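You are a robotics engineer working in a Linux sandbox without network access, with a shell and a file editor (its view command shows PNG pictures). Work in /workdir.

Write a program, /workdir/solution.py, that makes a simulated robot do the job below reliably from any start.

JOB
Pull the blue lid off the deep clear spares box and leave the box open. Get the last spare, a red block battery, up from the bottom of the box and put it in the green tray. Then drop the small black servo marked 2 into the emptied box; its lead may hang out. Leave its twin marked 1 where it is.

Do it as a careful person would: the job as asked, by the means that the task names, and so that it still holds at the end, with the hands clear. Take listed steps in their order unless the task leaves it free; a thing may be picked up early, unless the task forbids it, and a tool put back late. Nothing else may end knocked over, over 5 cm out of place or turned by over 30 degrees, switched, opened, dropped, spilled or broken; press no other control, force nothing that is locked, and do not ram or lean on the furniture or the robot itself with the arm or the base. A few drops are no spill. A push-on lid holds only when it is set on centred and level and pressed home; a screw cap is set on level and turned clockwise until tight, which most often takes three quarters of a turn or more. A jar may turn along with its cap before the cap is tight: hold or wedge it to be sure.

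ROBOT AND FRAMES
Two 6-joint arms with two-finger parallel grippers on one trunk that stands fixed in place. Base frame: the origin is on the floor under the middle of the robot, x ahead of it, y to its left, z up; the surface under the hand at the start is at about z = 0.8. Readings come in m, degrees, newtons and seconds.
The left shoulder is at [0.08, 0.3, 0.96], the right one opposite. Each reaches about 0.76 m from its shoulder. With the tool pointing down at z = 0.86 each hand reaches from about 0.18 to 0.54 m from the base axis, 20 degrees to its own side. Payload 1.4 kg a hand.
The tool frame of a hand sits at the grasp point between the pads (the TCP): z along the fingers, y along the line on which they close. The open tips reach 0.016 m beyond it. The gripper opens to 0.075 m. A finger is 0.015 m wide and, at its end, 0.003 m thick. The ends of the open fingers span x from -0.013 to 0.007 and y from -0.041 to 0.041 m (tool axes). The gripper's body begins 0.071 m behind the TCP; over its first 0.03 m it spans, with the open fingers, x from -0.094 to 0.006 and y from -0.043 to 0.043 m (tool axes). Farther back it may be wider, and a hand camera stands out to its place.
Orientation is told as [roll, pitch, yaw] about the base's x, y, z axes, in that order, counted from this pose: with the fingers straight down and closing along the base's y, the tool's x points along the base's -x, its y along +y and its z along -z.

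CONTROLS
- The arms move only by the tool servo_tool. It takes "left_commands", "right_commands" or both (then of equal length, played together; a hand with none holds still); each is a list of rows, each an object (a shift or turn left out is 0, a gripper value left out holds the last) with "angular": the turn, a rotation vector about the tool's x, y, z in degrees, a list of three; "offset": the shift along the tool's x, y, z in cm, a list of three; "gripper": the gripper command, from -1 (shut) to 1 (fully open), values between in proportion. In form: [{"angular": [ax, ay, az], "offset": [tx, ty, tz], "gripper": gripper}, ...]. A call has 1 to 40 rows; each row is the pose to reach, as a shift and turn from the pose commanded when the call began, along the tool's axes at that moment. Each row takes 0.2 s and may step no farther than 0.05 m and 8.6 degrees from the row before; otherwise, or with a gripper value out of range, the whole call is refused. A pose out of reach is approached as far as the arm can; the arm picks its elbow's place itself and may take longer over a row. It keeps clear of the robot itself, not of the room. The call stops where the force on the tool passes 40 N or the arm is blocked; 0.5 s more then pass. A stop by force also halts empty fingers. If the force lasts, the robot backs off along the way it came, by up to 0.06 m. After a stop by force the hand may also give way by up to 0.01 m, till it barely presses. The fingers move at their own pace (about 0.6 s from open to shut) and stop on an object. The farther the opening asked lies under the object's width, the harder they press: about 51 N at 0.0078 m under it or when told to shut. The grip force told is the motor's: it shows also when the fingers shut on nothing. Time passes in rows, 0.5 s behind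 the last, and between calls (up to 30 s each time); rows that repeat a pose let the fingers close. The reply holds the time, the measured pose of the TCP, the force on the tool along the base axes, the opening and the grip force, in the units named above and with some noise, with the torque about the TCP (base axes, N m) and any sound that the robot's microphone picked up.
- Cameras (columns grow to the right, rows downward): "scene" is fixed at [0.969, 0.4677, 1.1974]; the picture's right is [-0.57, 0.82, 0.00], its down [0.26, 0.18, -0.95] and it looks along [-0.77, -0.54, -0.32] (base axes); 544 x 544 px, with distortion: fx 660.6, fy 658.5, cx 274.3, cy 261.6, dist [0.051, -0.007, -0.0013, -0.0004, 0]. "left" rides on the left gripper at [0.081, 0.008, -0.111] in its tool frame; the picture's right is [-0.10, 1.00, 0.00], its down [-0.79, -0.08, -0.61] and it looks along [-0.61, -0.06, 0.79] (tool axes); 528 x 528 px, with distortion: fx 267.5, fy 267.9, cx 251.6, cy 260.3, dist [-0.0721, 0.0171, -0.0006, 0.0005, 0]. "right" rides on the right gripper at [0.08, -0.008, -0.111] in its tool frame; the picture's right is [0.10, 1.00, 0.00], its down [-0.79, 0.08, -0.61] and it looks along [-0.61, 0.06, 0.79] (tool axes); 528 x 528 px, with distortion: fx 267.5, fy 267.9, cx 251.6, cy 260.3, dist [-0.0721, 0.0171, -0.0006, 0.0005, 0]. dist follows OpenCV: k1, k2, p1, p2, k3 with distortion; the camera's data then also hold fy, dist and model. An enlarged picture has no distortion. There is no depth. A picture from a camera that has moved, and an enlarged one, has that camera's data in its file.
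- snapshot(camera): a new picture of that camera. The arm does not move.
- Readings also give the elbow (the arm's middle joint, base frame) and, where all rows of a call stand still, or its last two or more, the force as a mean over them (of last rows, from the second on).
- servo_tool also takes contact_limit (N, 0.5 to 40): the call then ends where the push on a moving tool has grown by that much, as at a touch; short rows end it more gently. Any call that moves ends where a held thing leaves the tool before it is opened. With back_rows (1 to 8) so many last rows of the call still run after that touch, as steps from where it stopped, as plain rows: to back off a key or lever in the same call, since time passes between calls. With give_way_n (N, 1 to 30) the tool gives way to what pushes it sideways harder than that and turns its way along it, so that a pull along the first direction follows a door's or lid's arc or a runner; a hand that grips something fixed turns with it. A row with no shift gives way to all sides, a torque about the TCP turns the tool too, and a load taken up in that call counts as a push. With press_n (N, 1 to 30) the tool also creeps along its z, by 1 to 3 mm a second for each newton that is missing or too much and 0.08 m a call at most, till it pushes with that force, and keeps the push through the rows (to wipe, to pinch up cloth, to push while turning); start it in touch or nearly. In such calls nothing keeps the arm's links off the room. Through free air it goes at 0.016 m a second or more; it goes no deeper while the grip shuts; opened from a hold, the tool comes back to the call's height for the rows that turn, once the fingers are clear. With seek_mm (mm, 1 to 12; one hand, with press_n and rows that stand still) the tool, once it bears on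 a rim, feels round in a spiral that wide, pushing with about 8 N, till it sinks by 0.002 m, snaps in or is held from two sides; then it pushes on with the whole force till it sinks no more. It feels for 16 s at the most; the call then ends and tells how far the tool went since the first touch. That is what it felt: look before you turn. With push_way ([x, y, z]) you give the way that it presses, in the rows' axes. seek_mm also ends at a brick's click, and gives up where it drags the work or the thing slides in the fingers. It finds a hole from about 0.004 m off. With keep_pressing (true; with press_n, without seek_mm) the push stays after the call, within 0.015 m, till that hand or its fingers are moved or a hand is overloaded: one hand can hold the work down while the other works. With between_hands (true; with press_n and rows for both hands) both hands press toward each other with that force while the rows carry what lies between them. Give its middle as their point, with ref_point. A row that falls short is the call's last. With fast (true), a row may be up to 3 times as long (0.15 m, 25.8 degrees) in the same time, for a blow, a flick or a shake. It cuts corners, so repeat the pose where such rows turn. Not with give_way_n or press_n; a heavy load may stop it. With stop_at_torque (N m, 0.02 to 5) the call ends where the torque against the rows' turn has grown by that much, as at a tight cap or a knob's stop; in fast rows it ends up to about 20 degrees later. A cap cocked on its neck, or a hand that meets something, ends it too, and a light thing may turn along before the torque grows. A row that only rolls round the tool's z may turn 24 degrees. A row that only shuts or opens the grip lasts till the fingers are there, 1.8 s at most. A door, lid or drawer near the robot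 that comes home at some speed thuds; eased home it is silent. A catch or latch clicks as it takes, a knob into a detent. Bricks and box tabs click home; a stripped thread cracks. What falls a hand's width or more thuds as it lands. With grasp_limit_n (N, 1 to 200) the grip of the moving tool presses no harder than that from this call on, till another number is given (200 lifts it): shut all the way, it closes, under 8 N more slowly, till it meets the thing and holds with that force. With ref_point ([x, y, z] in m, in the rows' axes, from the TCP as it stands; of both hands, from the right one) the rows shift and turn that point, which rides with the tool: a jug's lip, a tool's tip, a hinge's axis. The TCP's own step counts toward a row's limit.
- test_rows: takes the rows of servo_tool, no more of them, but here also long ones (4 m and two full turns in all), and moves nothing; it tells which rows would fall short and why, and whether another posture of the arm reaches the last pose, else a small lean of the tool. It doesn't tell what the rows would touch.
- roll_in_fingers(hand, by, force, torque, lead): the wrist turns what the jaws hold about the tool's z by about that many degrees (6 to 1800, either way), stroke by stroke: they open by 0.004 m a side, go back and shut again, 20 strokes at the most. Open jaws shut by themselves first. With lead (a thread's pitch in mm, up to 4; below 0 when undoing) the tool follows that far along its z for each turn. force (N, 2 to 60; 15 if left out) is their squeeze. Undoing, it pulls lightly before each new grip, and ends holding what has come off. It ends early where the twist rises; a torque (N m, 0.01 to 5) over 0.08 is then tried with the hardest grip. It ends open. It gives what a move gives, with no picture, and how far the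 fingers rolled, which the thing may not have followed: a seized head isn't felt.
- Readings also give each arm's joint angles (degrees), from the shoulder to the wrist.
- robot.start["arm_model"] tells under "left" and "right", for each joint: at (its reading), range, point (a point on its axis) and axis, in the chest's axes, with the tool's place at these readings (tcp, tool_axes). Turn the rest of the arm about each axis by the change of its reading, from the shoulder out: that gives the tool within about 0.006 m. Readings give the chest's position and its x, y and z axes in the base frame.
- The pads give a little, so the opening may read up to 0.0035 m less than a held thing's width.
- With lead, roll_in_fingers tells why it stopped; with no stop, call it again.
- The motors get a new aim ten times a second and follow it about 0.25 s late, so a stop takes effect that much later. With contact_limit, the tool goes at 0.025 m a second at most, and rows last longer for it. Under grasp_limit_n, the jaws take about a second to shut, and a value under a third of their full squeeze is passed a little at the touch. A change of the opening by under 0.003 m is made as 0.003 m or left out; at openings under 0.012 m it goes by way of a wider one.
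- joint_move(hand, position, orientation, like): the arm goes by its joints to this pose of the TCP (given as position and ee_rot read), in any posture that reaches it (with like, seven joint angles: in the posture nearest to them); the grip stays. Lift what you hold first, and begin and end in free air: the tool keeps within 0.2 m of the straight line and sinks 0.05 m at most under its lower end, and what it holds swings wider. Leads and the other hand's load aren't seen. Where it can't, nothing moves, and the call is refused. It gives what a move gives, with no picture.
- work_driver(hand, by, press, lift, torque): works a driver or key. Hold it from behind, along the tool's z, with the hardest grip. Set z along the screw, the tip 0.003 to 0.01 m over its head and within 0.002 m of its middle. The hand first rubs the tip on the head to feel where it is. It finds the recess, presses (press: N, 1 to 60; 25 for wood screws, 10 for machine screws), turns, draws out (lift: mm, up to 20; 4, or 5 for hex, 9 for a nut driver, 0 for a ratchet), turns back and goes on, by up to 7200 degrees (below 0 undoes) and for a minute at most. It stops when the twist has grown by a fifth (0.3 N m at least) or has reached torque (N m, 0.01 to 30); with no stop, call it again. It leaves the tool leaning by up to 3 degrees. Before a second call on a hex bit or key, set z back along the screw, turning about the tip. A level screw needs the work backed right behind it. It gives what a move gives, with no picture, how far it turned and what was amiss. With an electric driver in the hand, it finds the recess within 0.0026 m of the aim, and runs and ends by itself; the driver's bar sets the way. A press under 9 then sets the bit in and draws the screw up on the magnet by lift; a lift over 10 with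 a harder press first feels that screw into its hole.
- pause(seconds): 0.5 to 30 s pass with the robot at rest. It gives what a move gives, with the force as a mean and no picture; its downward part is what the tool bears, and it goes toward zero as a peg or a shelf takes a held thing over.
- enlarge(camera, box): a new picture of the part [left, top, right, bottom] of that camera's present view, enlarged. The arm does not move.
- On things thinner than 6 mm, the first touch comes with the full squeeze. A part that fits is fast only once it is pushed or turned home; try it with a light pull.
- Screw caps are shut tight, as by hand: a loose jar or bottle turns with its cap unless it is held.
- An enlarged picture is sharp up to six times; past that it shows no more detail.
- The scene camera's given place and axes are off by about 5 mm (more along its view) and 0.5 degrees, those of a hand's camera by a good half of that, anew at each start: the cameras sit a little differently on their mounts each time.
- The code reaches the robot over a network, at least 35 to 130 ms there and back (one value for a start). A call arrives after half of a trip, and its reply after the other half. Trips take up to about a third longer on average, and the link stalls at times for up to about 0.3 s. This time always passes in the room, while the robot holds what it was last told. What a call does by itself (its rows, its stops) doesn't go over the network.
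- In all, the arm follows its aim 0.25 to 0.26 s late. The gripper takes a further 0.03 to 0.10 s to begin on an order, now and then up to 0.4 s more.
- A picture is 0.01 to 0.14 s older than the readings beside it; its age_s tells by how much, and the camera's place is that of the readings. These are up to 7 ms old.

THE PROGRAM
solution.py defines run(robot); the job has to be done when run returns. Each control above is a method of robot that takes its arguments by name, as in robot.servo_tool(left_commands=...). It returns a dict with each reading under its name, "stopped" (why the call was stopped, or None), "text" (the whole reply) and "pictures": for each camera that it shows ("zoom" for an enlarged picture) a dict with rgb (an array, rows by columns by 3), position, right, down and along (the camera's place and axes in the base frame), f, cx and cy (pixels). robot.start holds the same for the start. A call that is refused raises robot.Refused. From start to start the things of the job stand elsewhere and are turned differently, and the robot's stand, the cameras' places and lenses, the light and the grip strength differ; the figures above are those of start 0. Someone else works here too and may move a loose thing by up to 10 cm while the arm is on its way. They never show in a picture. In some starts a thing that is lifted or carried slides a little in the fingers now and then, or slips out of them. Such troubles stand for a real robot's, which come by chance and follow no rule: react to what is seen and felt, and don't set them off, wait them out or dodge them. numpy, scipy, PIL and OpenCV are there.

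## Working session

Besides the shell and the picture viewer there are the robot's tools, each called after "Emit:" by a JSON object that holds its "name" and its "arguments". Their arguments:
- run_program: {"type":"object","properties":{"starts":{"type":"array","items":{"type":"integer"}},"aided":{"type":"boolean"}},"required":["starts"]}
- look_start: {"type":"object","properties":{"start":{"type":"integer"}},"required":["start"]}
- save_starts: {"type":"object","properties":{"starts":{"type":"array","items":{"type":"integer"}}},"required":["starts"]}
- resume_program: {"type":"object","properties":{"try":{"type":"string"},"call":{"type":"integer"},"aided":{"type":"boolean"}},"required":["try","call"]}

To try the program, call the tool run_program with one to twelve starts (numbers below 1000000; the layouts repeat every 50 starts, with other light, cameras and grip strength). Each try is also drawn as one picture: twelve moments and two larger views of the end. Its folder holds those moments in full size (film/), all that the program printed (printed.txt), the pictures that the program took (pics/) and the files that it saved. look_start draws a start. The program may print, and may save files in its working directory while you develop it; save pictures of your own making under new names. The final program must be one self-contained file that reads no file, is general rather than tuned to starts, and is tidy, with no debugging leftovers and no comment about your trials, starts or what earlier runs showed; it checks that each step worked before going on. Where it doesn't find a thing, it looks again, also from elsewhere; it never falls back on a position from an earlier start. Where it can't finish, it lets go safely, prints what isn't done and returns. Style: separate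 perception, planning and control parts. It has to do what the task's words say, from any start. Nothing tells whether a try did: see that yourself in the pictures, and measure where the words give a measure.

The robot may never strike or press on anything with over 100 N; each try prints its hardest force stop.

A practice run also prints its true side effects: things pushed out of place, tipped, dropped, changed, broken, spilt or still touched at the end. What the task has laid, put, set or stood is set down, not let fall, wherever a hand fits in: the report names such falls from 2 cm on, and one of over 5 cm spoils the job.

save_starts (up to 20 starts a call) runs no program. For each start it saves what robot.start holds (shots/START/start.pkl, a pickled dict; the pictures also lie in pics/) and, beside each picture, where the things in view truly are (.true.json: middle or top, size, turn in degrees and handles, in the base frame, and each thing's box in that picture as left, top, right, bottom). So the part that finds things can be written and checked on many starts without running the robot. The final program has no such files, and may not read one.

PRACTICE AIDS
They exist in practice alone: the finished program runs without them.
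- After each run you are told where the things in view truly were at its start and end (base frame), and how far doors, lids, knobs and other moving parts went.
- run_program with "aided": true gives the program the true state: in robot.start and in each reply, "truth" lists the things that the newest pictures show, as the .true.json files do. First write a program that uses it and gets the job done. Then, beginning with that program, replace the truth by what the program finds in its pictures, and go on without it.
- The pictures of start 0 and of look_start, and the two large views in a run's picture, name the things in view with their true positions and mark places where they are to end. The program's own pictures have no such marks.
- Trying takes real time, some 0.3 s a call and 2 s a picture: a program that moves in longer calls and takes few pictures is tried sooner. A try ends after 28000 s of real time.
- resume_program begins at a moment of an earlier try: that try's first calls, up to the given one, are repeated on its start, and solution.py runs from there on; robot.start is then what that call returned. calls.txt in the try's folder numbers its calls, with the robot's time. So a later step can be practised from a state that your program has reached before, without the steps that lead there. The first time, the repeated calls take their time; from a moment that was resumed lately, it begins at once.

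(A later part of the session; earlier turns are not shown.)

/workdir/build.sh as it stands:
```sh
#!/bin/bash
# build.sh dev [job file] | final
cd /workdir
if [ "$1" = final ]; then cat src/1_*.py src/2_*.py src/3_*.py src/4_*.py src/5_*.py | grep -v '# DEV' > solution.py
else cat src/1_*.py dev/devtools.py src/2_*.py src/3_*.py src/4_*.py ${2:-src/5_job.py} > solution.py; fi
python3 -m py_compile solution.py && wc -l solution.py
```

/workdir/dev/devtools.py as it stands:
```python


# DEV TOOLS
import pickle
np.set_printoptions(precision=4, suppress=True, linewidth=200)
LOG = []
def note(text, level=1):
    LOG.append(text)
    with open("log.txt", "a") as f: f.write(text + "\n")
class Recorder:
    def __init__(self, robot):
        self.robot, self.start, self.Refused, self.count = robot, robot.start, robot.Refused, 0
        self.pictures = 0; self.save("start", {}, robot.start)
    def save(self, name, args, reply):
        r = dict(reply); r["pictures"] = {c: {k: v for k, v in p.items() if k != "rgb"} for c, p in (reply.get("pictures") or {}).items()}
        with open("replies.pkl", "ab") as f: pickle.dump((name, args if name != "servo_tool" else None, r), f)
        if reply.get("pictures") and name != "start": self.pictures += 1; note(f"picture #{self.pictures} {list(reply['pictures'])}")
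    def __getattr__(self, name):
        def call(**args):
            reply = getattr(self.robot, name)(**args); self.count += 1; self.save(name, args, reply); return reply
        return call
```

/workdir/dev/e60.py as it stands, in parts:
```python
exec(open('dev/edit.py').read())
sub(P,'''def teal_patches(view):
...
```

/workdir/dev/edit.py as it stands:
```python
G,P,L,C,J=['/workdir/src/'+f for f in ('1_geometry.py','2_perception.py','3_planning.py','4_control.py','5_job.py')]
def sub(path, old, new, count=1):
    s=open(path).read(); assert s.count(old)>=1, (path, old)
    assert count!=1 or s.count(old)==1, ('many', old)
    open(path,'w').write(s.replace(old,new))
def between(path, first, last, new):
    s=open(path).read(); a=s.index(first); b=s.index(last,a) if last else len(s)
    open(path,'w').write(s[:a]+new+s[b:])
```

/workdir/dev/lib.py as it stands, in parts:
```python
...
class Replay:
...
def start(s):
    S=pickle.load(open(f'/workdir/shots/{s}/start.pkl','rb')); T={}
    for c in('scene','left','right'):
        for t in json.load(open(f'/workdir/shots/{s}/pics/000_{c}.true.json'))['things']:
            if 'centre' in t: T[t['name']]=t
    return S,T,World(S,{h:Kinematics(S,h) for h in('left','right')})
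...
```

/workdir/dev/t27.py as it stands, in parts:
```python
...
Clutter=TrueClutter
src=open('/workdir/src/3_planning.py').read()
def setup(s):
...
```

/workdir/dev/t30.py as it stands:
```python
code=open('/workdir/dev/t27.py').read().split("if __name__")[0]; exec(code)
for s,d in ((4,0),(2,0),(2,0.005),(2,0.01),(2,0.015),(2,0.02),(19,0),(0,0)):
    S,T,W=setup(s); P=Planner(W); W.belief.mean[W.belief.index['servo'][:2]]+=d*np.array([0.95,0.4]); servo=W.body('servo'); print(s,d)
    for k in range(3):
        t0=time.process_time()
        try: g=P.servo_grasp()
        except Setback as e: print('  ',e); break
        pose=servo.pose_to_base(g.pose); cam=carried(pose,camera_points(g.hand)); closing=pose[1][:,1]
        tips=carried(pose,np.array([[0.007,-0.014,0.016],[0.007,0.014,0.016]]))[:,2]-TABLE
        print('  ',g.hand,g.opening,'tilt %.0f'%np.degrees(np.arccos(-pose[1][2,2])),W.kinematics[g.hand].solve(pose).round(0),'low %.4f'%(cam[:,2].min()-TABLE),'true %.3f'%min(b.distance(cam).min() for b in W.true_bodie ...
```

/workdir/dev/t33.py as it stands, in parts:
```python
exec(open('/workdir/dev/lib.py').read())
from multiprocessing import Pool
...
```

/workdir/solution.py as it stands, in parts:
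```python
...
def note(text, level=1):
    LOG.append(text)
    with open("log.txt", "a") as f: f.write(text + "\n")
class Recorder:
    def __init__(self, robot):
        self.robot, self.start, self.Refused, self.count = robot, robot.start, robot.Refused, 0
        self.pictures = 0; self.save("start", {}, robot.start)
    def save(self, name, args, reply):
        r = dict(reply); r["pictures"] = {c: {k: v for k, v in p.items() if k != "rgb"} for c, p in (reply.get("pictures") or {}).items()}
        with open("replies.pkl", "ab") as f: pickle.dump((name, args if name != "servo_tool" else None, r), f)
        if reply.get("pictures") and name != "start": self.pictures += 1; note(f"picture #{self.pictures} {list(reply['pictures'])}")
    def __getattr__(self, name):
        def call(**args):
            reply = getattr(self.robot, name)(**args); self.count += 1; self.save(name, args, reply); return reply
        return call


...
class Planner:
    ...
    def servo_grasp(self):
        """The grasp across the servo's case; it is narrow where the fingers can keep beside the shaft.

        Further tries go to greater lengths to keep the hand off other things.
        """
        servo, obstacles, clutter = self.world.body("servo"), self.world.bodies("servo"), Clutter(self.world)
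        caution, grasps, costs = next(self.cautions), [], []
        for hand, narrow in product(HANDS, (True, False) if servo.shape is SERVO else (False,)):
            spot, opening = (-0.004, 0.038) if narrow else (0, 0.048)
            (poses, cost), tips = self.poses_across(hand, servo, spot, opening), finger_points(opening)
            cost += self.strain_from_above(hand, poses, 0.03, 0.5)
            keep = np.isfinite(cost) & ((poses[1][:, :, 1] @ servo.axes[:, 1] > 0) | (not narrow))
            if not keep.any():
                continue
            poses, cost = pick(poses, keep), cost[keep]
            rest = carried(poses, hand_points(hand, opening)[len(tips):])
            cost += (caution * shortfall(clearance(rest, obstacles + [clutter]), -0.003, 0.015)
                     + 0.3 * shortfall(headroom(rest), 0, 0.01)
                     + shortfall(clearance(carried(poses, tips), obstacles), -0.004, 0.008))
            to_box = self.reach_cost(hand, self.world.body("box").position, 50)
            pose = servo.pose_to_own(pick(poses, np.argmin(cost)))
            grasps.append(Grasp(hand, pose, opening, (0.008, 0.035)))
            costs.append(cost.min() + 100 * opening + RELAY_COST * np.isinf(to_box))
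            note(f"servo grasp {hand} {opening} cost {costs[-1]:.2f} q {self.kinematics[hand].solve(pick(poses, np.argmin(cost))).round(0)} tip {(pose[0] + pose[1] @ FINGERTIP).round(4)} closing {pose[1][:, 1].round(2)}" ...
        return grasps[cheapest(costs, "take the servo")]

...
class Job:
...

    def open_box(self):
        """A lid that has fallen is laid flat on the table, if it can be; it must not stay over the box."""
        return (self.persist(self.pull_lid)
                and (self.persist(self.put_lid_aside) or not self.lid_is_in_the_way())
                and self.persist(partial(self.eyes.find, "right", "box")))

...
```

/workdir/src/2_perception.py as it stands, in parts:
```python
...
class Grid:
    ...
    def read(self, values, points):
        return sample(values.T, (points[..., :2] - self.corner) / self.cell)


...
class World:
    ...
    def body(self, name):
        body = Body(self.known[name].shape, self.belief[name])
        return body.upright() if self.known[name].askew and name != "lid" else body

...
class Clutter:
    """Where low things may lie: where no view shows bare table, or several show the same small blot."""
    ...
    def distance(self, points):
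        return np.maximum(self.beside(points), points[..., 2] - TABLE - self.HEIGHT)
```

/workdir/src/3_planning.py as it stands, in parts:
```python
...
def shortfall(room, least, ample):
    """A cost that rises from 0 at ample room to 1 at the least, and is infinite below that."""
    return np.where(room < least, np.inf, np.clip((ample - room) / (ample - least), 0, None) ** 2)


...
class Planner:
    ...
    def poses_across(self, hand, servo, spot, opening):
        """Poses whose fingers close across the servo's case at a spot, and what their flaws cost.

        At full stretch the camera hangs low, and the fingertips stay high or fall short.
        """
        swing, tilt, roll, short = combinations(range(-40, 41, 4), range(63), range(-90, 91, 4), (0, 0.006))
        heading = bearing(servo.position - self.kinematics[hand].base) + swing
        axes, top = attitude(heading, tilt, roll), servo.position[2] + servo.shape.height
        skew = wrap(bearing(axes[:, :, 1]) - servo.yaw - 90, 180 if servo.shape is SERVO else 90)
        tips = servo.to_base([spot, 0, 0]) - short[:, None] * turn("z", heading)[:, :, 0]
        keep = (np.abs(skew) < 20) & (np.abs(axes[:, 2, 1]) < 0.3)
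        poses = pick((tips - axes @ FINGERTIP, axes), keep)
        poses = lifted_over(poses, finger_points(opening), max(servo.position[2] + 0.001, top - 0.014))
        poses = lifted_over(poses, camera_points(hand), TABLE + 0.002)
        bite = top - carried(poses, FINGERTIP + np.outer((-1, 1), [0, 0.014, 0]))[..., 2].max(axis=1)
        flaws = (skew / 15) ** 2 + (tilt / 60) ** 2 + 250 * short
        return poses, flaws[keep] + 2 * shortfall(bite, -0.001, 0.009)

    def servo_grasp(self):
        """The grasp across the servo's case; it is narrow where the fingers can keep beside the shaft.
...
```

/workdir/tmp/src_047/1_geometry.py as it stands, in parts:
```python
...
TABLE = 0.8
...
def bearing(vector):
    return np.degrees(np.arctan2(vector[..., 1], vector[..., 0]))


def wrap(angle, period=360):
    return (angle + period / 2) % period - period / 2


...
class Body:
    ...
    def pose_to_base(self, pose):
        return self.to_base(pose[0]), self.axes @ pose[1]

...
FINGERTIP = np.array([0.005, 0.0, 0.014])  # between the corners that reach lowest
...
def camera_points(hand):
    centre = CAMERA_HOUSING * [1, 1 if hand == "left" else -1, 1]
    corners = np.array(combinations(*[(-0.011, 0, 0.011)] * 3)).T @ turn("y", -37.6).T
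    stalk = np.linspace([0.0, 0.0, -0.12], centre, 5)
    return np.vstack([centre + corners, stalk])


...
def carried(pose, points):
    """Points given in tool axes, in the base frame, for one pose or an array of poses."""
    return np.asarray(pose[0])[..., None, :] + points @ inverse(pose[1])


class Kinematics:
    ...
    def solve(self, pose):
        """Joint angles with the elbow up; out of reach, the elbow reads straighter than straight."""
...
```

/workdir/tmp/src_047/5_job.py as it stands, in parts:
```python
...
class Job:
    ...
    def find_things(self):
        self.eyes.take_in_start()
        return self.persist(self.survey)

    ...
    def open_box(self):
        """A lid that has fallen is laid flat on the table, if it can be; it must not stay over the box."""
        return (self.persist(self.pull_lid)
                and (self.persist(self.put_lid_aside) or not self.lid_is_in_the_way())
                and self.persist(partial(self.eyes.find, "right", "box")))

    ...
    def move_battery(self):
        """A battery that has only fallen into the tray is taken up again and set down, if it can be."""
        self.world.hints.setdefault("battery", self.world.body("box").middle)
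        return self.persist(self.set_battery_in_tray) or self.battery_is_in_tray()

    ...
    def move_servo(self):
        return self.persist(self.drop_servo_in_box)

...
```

```bash
cd /workdir && cat > dev/t34.py <<'EOF'
# replays runs up to the first servo grasp plan, then tries planner variants
exec(open('/workdir/dev/lib.py').read())
import inspect, textwrap, re
from multiprocessing import Pool
SRC=open('/workdir/src/3_planning.py').read()
class Stop(BaseException): pass
VARIANTS=[(0.002,2),(0.002,5),(0.0005,2),(0.0005,4),(-0.001,2)]
def one(run):
    job=Job(Replay(run)); out=[run]
    def hook():
        raise Stop
    job.planner.servo_grasp=hook
    try:
        job.find_things() and job.open_box() and job.move_battery() and job.move_servo()
    except Stop: pass
    except EOFError as e: return run+' '+str(e)
    W=job.world; servo=W.body('servo')
    for level,w in VARIANTS:
        g_=dict(globals()); exec(SRC.replace('TABLE + 0.002)',f'TABLE + {level})').replace('2 * shortfall(bite',f'{w} * shortfall(bite'),g_)
        g=g_['Planner'](W).servo_grasp()
        pose=servo.pose_to_base(g.pose); cam=carried(pose,camera_points(g.hand)); closing=pose[1][:,1]
        tips=carried(pose,np.array([[0.007,-0.014,0.016],[0.007,0.014,0.016]]))[:,2]-TABLE
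        out.append(f"  {level:7} {w} {g.opening} tilt {np.degrees(np.arccos(-pose[1][2,2])):.0f} {W.kinematics[g.hand].solve(pose).round(0)} low {cam[:,2].min()-TABLE:.4f} clut {Clutter(W).distance(cam).min():.4f} skew {wrap(bearing(closing)-servo.yaw-90,180):.0f} slope {np.degrees(np.arcsin(closing[2])):.0f} tips {tips.round(4)} x {(g.pose[0]+g.pose[1]@FINGERTIP)[0]:.4f}")
    return '\n'.join(out)
runs=[os.path.basename(d) for d in sorted(glob.glob('/workdir/runs/048_*'))]
with Pool(2) as P:
    for r in P.imap(one,runs): print(r)
EOF
time OMP_NUM_THREADS=1 python3 dev/t34.py 2>&1 | grep -v "^Setback"
```

```text
048_start2102
    0.002 2 0.038 tilt 57 [ 19.  79.  31.  14.  87. -12.] low 0.0020 clut 0.0151 skew 9 slope 8 tips [0.003 0.007] x -0.0040
    0.002 5 0.038 tilt 56 [19. 77. 33. 14. 86. -5.] low 0.0020 clut 0.0272 skew 13 slope 2 tips [0.0025 0.0033] x -0.0098
   0.0005 2 0.038 tilt 57 [ 19.  79.  31.  14.  87. -12.] low 0.0011 clut 0.0151 skew 9 slope 8 tips [0.0021 0.0062] x -0.0040
   0.0005 4 0.038 tilt 57 [19. 79. 30. 14. 86. -8.] low 0.0005 clut 0.0185 skew 11 slope 5 tips [0.0029 0.0053] x -0.0040
   -0.001 2 0.038 tilt 57 [ 19.  79.  31.  14.  87. -12.] low 0.0011 clut 0.0151 skew 9 slope 8 tips [0.0021 0.0062] x -0.0040
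048_start2108
    0.002 2 0.038 tilt 56 [ 15.  76.  35.  13.  78. -14.] low 0.0022 clut 0.0101 skew 7 slope 5 tips [0.0016 0.0041] x -0.0040
    0.002 5 0.038 tilt 55 [ 15.  79.  30.  17.  78. -10.] low 0.0037 clut 0.0129 skew 9 slope 2 tips [0.0012 0.002 ] x -0.0040
   0.0005 2 0.038 tilt 56 [ 15.  77.  34.  14.  78. -10.] low 0.0007 clut 0.0129 skew 10 slope 2 tips [0.0012 0.002 ] x -0.0040
   0.0005 4 0.038 tilt 56 [ 15.  77.  34.  14.  78. -10.] low 0.0007 clut 0.0129 skew 10 slope 2 tips [0.0012 0.002 ] x -0.0040
   -0.001 2 0.038 tilt 56 [ 15.  77.  34.  14.  78. -10.] low 0.0007 clut 0.0129 skew 10 slope 2 tips [0.0012 0.002 ] x -0.0040
048_start2110
    0.002 2 0.038 tilt 57 [ 19.  80.  28.  15.  87. -12.] low 0.0020 clut 0.0156 skew 9 slope 8 tips [0.003 0.007] x -0.0040
    0.002 5 0.038 tilt 56 [17. 79. 29. 16. 82. -7.] low 0.0020 clut 0.0216 skew 9 slope 2 tips [0.0025 0.0033] x -0.0099
   0.0005 2 0.038 tilt 57 [ 19.  80.  28.  15.  87. -12.] low 0.0011 clut 0.0156 skew 9 slope 8 tips [0.0021 0.0062] x -0.0040
   0.0005 4 0.038 tilt 57 [ 19.  80.  28.  15.  87. -12.] low 0.0011 clut 0.0156 skew 9 slope 8 tips [0.0021 0.0062] x -0.0040
   -0.001 2 0.038 tilt 57 [ 19.  80.  28.  15.  87. -12.] low 0.0011 clut 0.0156 skew 9 slope 8 tips [0.0021 0.0062] x -0.0040
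048_start2116
    0.002 2 0.038 tilt 55 [ 24.  74.  39.  13.  79. -14.] low 0.0052 clut 0.0033 skew -2 slope 5 tips [0.0017 0.0041] x -0.0040
    0.002 5 0.038 tilt 55 [22. 77. 34. 16. 74. -9.] low 0.0033 clut 0.0035 skew -1 slope -2 tips [0.002  0.0012] x -0.0040
   0.0005 2 0.038 tilt 55 [ 24.  74.  39.  13.  79. -14.] low 0.0052 clut 0.0033 skew -2 slope 5 tips [0.0017 0.0041] x -0.0040
   0.0005 4 0.038 tilt 56 [22. 75. 38. 13. 74. -9.] low 0.0005 clut 0.0035 skew -1 slope -2 tips [0.0022 0.0014] x -0.0040
   -0.001 2 0.038 tilt 55 [ 24.  74.  39.  13.  79. -14.] low 0.0052 clut 0.0033 skew -2 slope 5 tips [0.0017 0.0041] x -0.0040
048_start2119
    0.002 2 0.038 tilt 57 [ 14.  75.  39.  11.  75. -24.] low 0.0034 clut 0.0042 skew -1 slope 12 tips [0.0026 0.0083] x -0.0040
    0.002 5 0.038 tilt 56 [ 14.  77.  33.  15.  75. -21.] low 0.0041 clut 0.0021 skew 1 slope 8 tips [0.0022 0.0062] x -0.0040
   0.0005 2 0.038 tilt 57 [ 13.  78.  31.  16.  70. -20.] low 0.0005 clut 0.0044 skew -1 slope 5 tips [0.0029 0.0053] x -0.0040
   0.0005 4 0.038 tilt 57 [ 13.  78.  31.  16.  70. -20.] low 0.0005 clut 0.0044 skew -1 slope 5 tips [0.0029 0.0053] x -0.0040
   -0.001 2 0.038 tilt 57 [ 14.  75.  37.  12.  74. -20.] low 0.0012 clut 0.0019 skew 1 slope 8 tips [0.0022 0.0062] x -0.0040
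048_start2122
    0.002 2 0.038 tilt 57 [ 19.  78.  31.  14.  82. -15.] low 0.0020 clut 0.0100 skew 5 slope 8 tips [0.003 0.007] x -0.0040
    0.002 5 0.038 tilt 56 [18. 77. 33. 14. 82. -7.] low 0.0020 clut 0.0218 skew 10 slope 2 tips [0.0025 0.0033] x -0.0099
   0.0005 2 0.038 tilt 57 [ 18.  79.  30.  14.  82. -11.] low 0.0005 clut 0.0129 skew 7 slope 5 tips [0.0029 0.0053] x -0.0040
   0.0005 4 0.038 tilt 57 [ 18.  79.  30.  14.  82. -11.] low 0.0005 clut 0.0129 skew 7 slope 5 tips [0.0029 0.0053] x -0.0040
   -0.001 2 0.038 tilt 57 [ 19.  79.  31.  14.  82. -15.] low 0.0012 clut 0.0100 skew 5 slope 8 tips [0.0021 0.0062] x -0.0040
048_start2138
    0.002 2 0.038 tilt 58 [ 19.  79.  31.  12.  83. -19.] low 0.0020 clut 0.0141 skew 2 slope 12 tips [0.0041 0.0098] x -0.0040
    0.002 5 0.038 tilt 56 [19. 79. 30. 15. 86. -9.] low 0.0021 clut 0.0321 skew 11 slope 5 tips [0.0015 0.0039] x -0.0098
   0.0005 2 0.038 tilt 58 [ 19.  79.  32.  12.  83. -19.] low 0.0005 clut 0.0141 skew 2 slope 12 tips [0.0026 0.0083] x -0.0040
   0.0005 4 0.038 tilt 56 [19. 80. 29. 16. 86. -5.] low 0.0006 clut 0.0296 skew 13 slope 2 tips [0.0011 0.0019] x -0.0098
   -0.001 2 0.038 tilt 58 [ 19.  79.  32.  12.  83. -19.] low 0.0004 clut 0.0141 skew 2 slope 12 tips [0.0024 0.0082] x -0.0040
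048_start2140
    0.002 2 0.038 tilt 56 [ 20.  78.  31.  15.  82. -11.] low 0.0022 clut 0.0171 skew 7 slope 5 tips [0.0016 0.0041] x -0.0040
    0.002 5 0.038 tilt 56 [19. 79. 30. 16. 82. -7.] low 0.0020 clut 0.0205 skew 9 slope 2 tips [0.0025 0.0033] x -0.0040
   0.0005 2 0.038 tilt 57 [ 20.  76.  36.  11.  82. -15.] low 0.0011 clut 0.0147 skew 4 slope 8 tips [0.0021 0.0062] x -0.0040
   0.0005 4 0.038 tilt 56 [19. 79. 30. 15. 82. -7.] low 0.0007 clut 0.0205 skew 9 slope 2 tips [0.0012 0.002 ] x -0.0040
   -0.001 2 0.038 tilt 57 [ 20.  76.  36.  11.  82. -15.] low 0.0011 clut 0.0147 skew 4 slope 8 tips [0.0021 0.0062] x -0.0040
048_start2145
    0.002 2 0.038 tilt 56 [ 17.  77.  33.  14.  82. -11.] low 0.0022 clut 0.0117 skew 7 slope 5 tips [0.0016 0.004 ] x -0.0040
    0.002 5 0.038 tilt 56 [17. 78. 32. 15. 82. -7.] low 0.0020 clut 0.0151 skew 9 slope 2 tips [0.0025 0.0033] x -0.0040
   0.0005 2 0.038 tilt 56 [ 17.  77.  33.  14.  82. -11.] low 0.0022 clut 0.0117 skew 7 slope 5 tips [0.0016 0.004 ] x -0.0040
   0.0005 4 0.038 tilt 56 [17. 78. 32. 14. 82. -7.] low 0.0007 clut 0.0151 skew 9 slope 2 tips [0.0011 0.002 ] x -0.0040
   -0.001 2 0.038 tilt 56 [ 17.  77.  33.  14.  82. -11.] low 0.0022 clut 0.0117 skew 7 slope 5 tips [0.0016 0.004 ] x -0.0040
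048_start2146
    0.002 2 0.038 tilt 57 [ 16.  78.  33.  13.  78. -18.] low 0.0020 clut 0.0363 skew 5 slope 8 tips [0.003 0.007] x -0.0040
    0.002 5 0.038 tilt 56 [ 16.  79.  29.  16.  82. -11.] low 0.0023 clut 0.0397 skew 11 slope 5 tips [0.0017 0.0041] x -0.0040
   0.0005 2 0.038 tilt 57 [ 16.  78.  33.  13.  78. -18.] low 0.0012 clut 0.0363 skew 5 slope 8 tips [0.0022 0.0062] x -0.0040
   0.0005 4 0.038 tilt 56 [ 16.  79.  29.  16.  82. -11.] low 0.0023 clut 0.0397 skew 11 slope 5 tips [0.0017 0.0041] x -0.0040
   -0.001 2 0.038 tilt 57 [ 16.  78.  33.  13.  78. -18.] low 0.0012 clut 0.0363 skew 5 slope 8 tips [0.0022 0.0062] x -0.0040
real	1m20.759s
user	2m32.963s
sys	0m2.995s
```

```bash
cd /workdir && python3 - <<'EOF'
exec(open('dev/edit.py').read())
sub(L,"camera_points(hand), TABLE + 0.002)","camera_points(hand), TABLE + 0.001)")
sub(L,"250 * short","400 * short")
sub(L,"2 * shortfall(bite","4 * shortfall(bite")
EOF
sed -i 's/^VARIANTS=.*/VARIANTS=[(0.001,4)]/' dev/t34.py; OMP_NUM_THREADS=1 python3 dev/t34.py 2>&1 | grep -v "^Setback"; python3 dev/t30.py
```

```text
048_start2102
    0.001 4 0.038 tilt 57 [ 19.  79.  31.  14.  87. -12.] low 0.0011 clut 0.0151 skew 9 slope 8 tips [0.0021 0.0062] x -0.0040
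048_start2108
    0.001 4 0.038 tilt 56 [ 15.  77.  34.  14.  78. -10.] low 0.0010 clut 0.0129 skew 10 slope 2 tips [0.0015 0.0023] x -0.0040
048_start2110
    0.001 4 0.038 tilt 57 [ 19.  80.  28.  15.  87. -12.] low 0.0011 clut 0.0156 skew 9 slope 8 tips [0.0021 0.0062] x -0.0040
048_start2116
    0.001 4 0.038 tilt 55 [22. 77. 34. 16. 74. -9.] low 0.0033 clut 0.0035 skew -1 slope -2 tips [0.002  0.0012] x -0.0040
048_start2119
    0.001 4 0.038 tilt 57 [ 13.  78.  31.  16.  70. -20.] low 0.0010 clut 0.0044 skew -1 slope 5 tips [0.0034 0.0058] x -0.0040
048_start2122
    0.001 4 0.038 tilt 57 [ 18.  79.  30.  14.  82. -11.] low 0.0010 clut 0.0129 skew 7 slope 5 tips [0.0034 0.0058] x -0.0040
048_start2138
    0.001 4 0.038 tilt 58 [ 19.  79.  32.  12.  83. -19.] low 0.0010 clut 0.0141 skew 2 slope 12 tips [0.0031 0.0088] x -0.0040
048_start2140
    0.001 4 0.038 tilt 56 [19. 79. 30. 15. 82. -7.] low 0.0010 clut 0.0205 skew 9 slope 2 tips [0.0015 0.0023] x -0.0040
048_start2145
    0.001 4 0.038 tilt 56 [17. 78. 32. 14. 82. -7.] low 0.0010 clut 0.0151 skew 9 slope 2 tips [0.0015 0.0023] x -0.0040
048_start2146
    0.001 4 0.038 tilt 56 [ 16.  79.  29.  16.  82. -11.] low 0.0023 clut 0.0397 skew 11 slope 5 tips [0.0017 0.0041] x -0.0040
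4 0
   left 0.038 tilt 54 [25. 70. 47.  9. 86. -5.] low 0.0067 true 0.005 skew 8 slope 2 tips [0.0012 0.002 ] x -0.0040 0.5s
   left 0.038 tilt 54 [25. 70. 47.  9. 86. -5.] low 0.0067 true 0.005 skew 8 slope 2 tips [0.0012 0.002 ] x -0.0040 0.6s
   left 0.038 tilt 56 [ 20.  76.  34.  18.  63. -22.] low 0.0010 true 0.013 skew -16 slope 2 tips [0.0015 0.0023] x -0.0040 0.5s
2 0
   left 0.038 tilt 57 [20. 79. 30. 14. 86. -5.] low 0.0010 true 0.014 skew 13 slope 2 tips [0.0044 0.0052] x -0.0040 0.4s
   left 0.038 tilt 57 [20. 79. 30. 14. 86. -5.] low 0.0010 true 0.014 skew 13 slope 2 tips [0.0044 0.0052] x -0.0040 0.4s
   left 0.038 tilt 57 [20. 79. 30. 14. 86. -5.] low 0.0010 true 0.014 skew 13 slope 2 tips [0.0044 0.0052] x -0.0040 0.4s
2 0.005
   left 0.038 tilt 56 [19. 80. 28. 16. 86. -5.] low 0.0010 true 0.015 skew 14 slope 2 tips [0.0015 0.0023] x -0.0098 0.3s
   left 0.038 tilt 56 [19. 80. 28. 16. 86. -5.] low 0.0010 true 0.015 skew 14 slope 2 tips [0.0015 0.0023] x -0.0098 0.3s
   left 0.038 tilt 56 [19. 80. 28. 16. 86. -5.] low 0.0010 true 0.015 skew 14 slope 2 tips [0.0015 0.0023] x -0.0098 0.3s
2 0.01
   left 0.038 tilt 57 [ 21.  80.  28.  15.  91. -10.] low 0.0012 true 0.010 skew 14 slope 8 tips [0.0021 0.0062] x -0.0097 0.4s
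   left 0.038 tilt 57 [ 21.  80.  28.  15.  91. -10.] low 0.0012 true 0.010 skew 14 slope 8 tips [0.0021 0.0062] x -0.0097 0.4s
   left 0.038 tilt 57 [ 21.  80.  28.  15.  91. -10.] low 0.0012 true 0.010 skew 14 slope 8 tips [0.0021 0.0062] x -0.0097 0.4s
2 0.015
   left 0.038 tilt 58 [ 21.  80.  28.  14.  91. -13.] low 0.0010 true 0.002 skew 12 slope 12 tips [0.0031 0.0088] x -0.0097 0.4s
   left 0.038 tilt 58 [ 21.  80.  28.  14.  91. -13.] low 0.0010 true 0.002 skew 12 slope 12 tips [0.0031 0.0088] x -0.0097 0.4s
   left 0.038 tilt 58 [ 21.  80.  28.  14.  91. -13.] low 0.0010 true 0.002 skew 12 slope 12 tips [0.0031 0.0088] x -0.0097 0.4s
2 0.02
   found no way to take the servo
19 0
   left 0.038 tilt 55 [ 15.  74.  39.  13.  78. -14.] low 0.0052 true 0.003 skew 7 slope 5 tips [0.0017 0.0041] x -0.0040 0.4s
   left 0.038 tilt 55 [ 15.  74.  39.  13.  78. -14.] low 0.0052 true 0.003 skew 7 slope 5 tips [0.0017 0.0041] x -0.0040 0.5s
   left 0.038 tilt 57 [ 12.  77.  33.  18.  63. -33.] low 0.0034 true 0.010 skew -13 slope 12 tips [0.0026 0.0083] x -0.0040 0.4s
0 0
   left 0.038 tilt 39 [ 22.  63.  51.  28.  82. -13.] low 0.0451 true 0.031 skew 2 slope 1 tips [0.0012 0.0018] x -0.0040 1.0s
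   left 0.038 tilt 39 [ 22.  63.  51.  28.  82. -13.] low 0.0451 true 0.031 skew 2 slope 1 tips [0.0012 0.0018] x -0.0040 1.0s
   left 0.038 tilt 39 [ 22.  63.  51.  28.  82. -13.] low 0.0451 true 0.031 skew 2 slope 1 tips [0.0012 0.0018] x -0.0040 0.9s
```

```bash
cd /workdir && ./build.sh final && python3 - <<'EOF'
import ast,re,collections
src=open('solution.py').read()
print('DEV' in src, 'note(' in src, 'Recorder' in src, 'open(' in src.replace('def open_box(',''), 'truth' in src)
for m in re.finditer(r'\n{4,}',src): print('blank run at',src[:m.start()].count('\n')+1,len(m.group())-1)
for i,l in enumerate(src.split('\n'),1):
    if len(l)>110 or l!=l.rstrip(): print(i,len(l),l[:60])
tree=ast.parse(src)
loads=collections.Counter()
for n in ast.walk(tree):
    if isinstance(n,ast.Name) and isinstance(n.ctx,ast.Load): loads[n.id]+=1
    if isinstance(n,ast.Attribute) and isinstance(n.ctx,ast.Load): loads[n.attr]+=1
for n in ast.walk(tree):
    if isinstance(n,(ast.FunctionDef,ast.ClassDef)) and not loads[n.name] and not n.name.startswith('__'): print('unused def',n.name)
    if isinstance(n,(ast.Import,ast.ImportFrom)):
        for a in n.names:
            if not loads[a.asname or a.name]: print('unused import',a.name)
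    if isinstance(n,ast.Attribute) and isinstance(n.ctx,ast.Store) and not loads[n.attr]: print('unused attr',n.attr)
for n in tree.body:
    if isinstance(n,ast.Assign):
        for t in ast.walk(n):
            if isinstance(t,ast.Name) and isinstance(t.ctx,ast.Store) and not loads[t.id]: print('unused const',t.id)
for f in ast.walk(tree):
    if isinstance(f,ast.FunctionDef):
        st={t.id for t in ast.walk(f) if isinstance(t,ast.Name) and isinstance(t.ctx,ast.Store)}|{a.arg for a in f.args.args}
        ld={t.id for t in ast.walk(f) if isinstance(t,ast.Name) and isinstance(t.ctx,ast.Load)}
        for x in st-ld-{'_','self'}: print('unused local',f.name,x)
EOF
grep -n "truth\|earlier\|trial\| run" solution.py
```

```text
2003 solution.py
False False False False True
blank run at 306 4
unused def run
195:SERVO = Shape((0.0113, 0.012), 0.001, 0.012)  # x runs along its label, toward the teal end
1111:        """The cost of coming near the joint limits, in truth or by the readings."""
1450:        """True joint angles for poses, with the elbow bent enough in truth and by its reading."""
1736:        behind the fingers, the earlier looks have to do.
1838:        """Takes back what earlier tries have shifted the box by, and notes where it stands."""
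1994:def run(robot):
```

```bash
cd /workdir && python3 - <<'EOF'
exec(open('dev/edit.py').read())
s=open(G).read().rstrip('\n')+'\n'; open(G,'w').write(s)
sub(J,'"""Takes back what earlier tries have shifted the box by, and notes where it stands."""','"""Slides the box back if the fingers have pushed it far along, and notes where it stands."""')
sub(J,"behind the fingers, the earlier looks have to do.","behind the fingers, the views from the side have to do.")
sub(L,"Further tries go to greater lengths to keep the hand off other things.","Each new attempt gives more weight to keeping the hand off other things.")
EOF
./build.sh final && sed -n 300,316p solution.py && python3 -c "
import re;s=open('solution.py').read();print(len(re.findall(r'\n{4,}',s)),max(map(len,s.split('\n'))))" && cp solution.py tmp/final_049.py && cp -r src tmp/src_049 && md5sum solution.py
```

```text
2001 solution.py

    def fit(self, joints, pose):
        """The joint angles that agree best with a joint reading and a finer pose reading."""
        positions, axes = self.forward(joints + np.vstack([np.zeros(6), 0.01 * np.eye(6)]))
        miss = np.c_[(positions - pose[0]) / 0.0001, rotation_vector(axes @ pose[1].T) / 0.15]
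        slopes = np.vstack([(miss[1:] - miss[0]).T / 0.01, np.eye(6) / 0.15])
        return joints - np.linalg.lstsq(slopes, np.r_[miss[0], np.zeros(6)], rcond=None)[0]


# ======================================================================================
# Perception
# ======================================================================================

WOOD = np.array([163.0, 148.0, 125.0])  # the table's colour in a balanced picture
HAND_FOCUS = 267.0  # misfits are told in pixels of a hand camera
SAG = np.array([0, 3, -4, 4, 0, 0])  # the pitch joints' reading errors go together like this
READING_ERRORS = np.diag(np.square([1, 1, 1.2, 1.2, 2, 4])) + np.outer(SAG, SAG)
0 110
dad5462804eb63400e443379b9f2effe  solution.py
```

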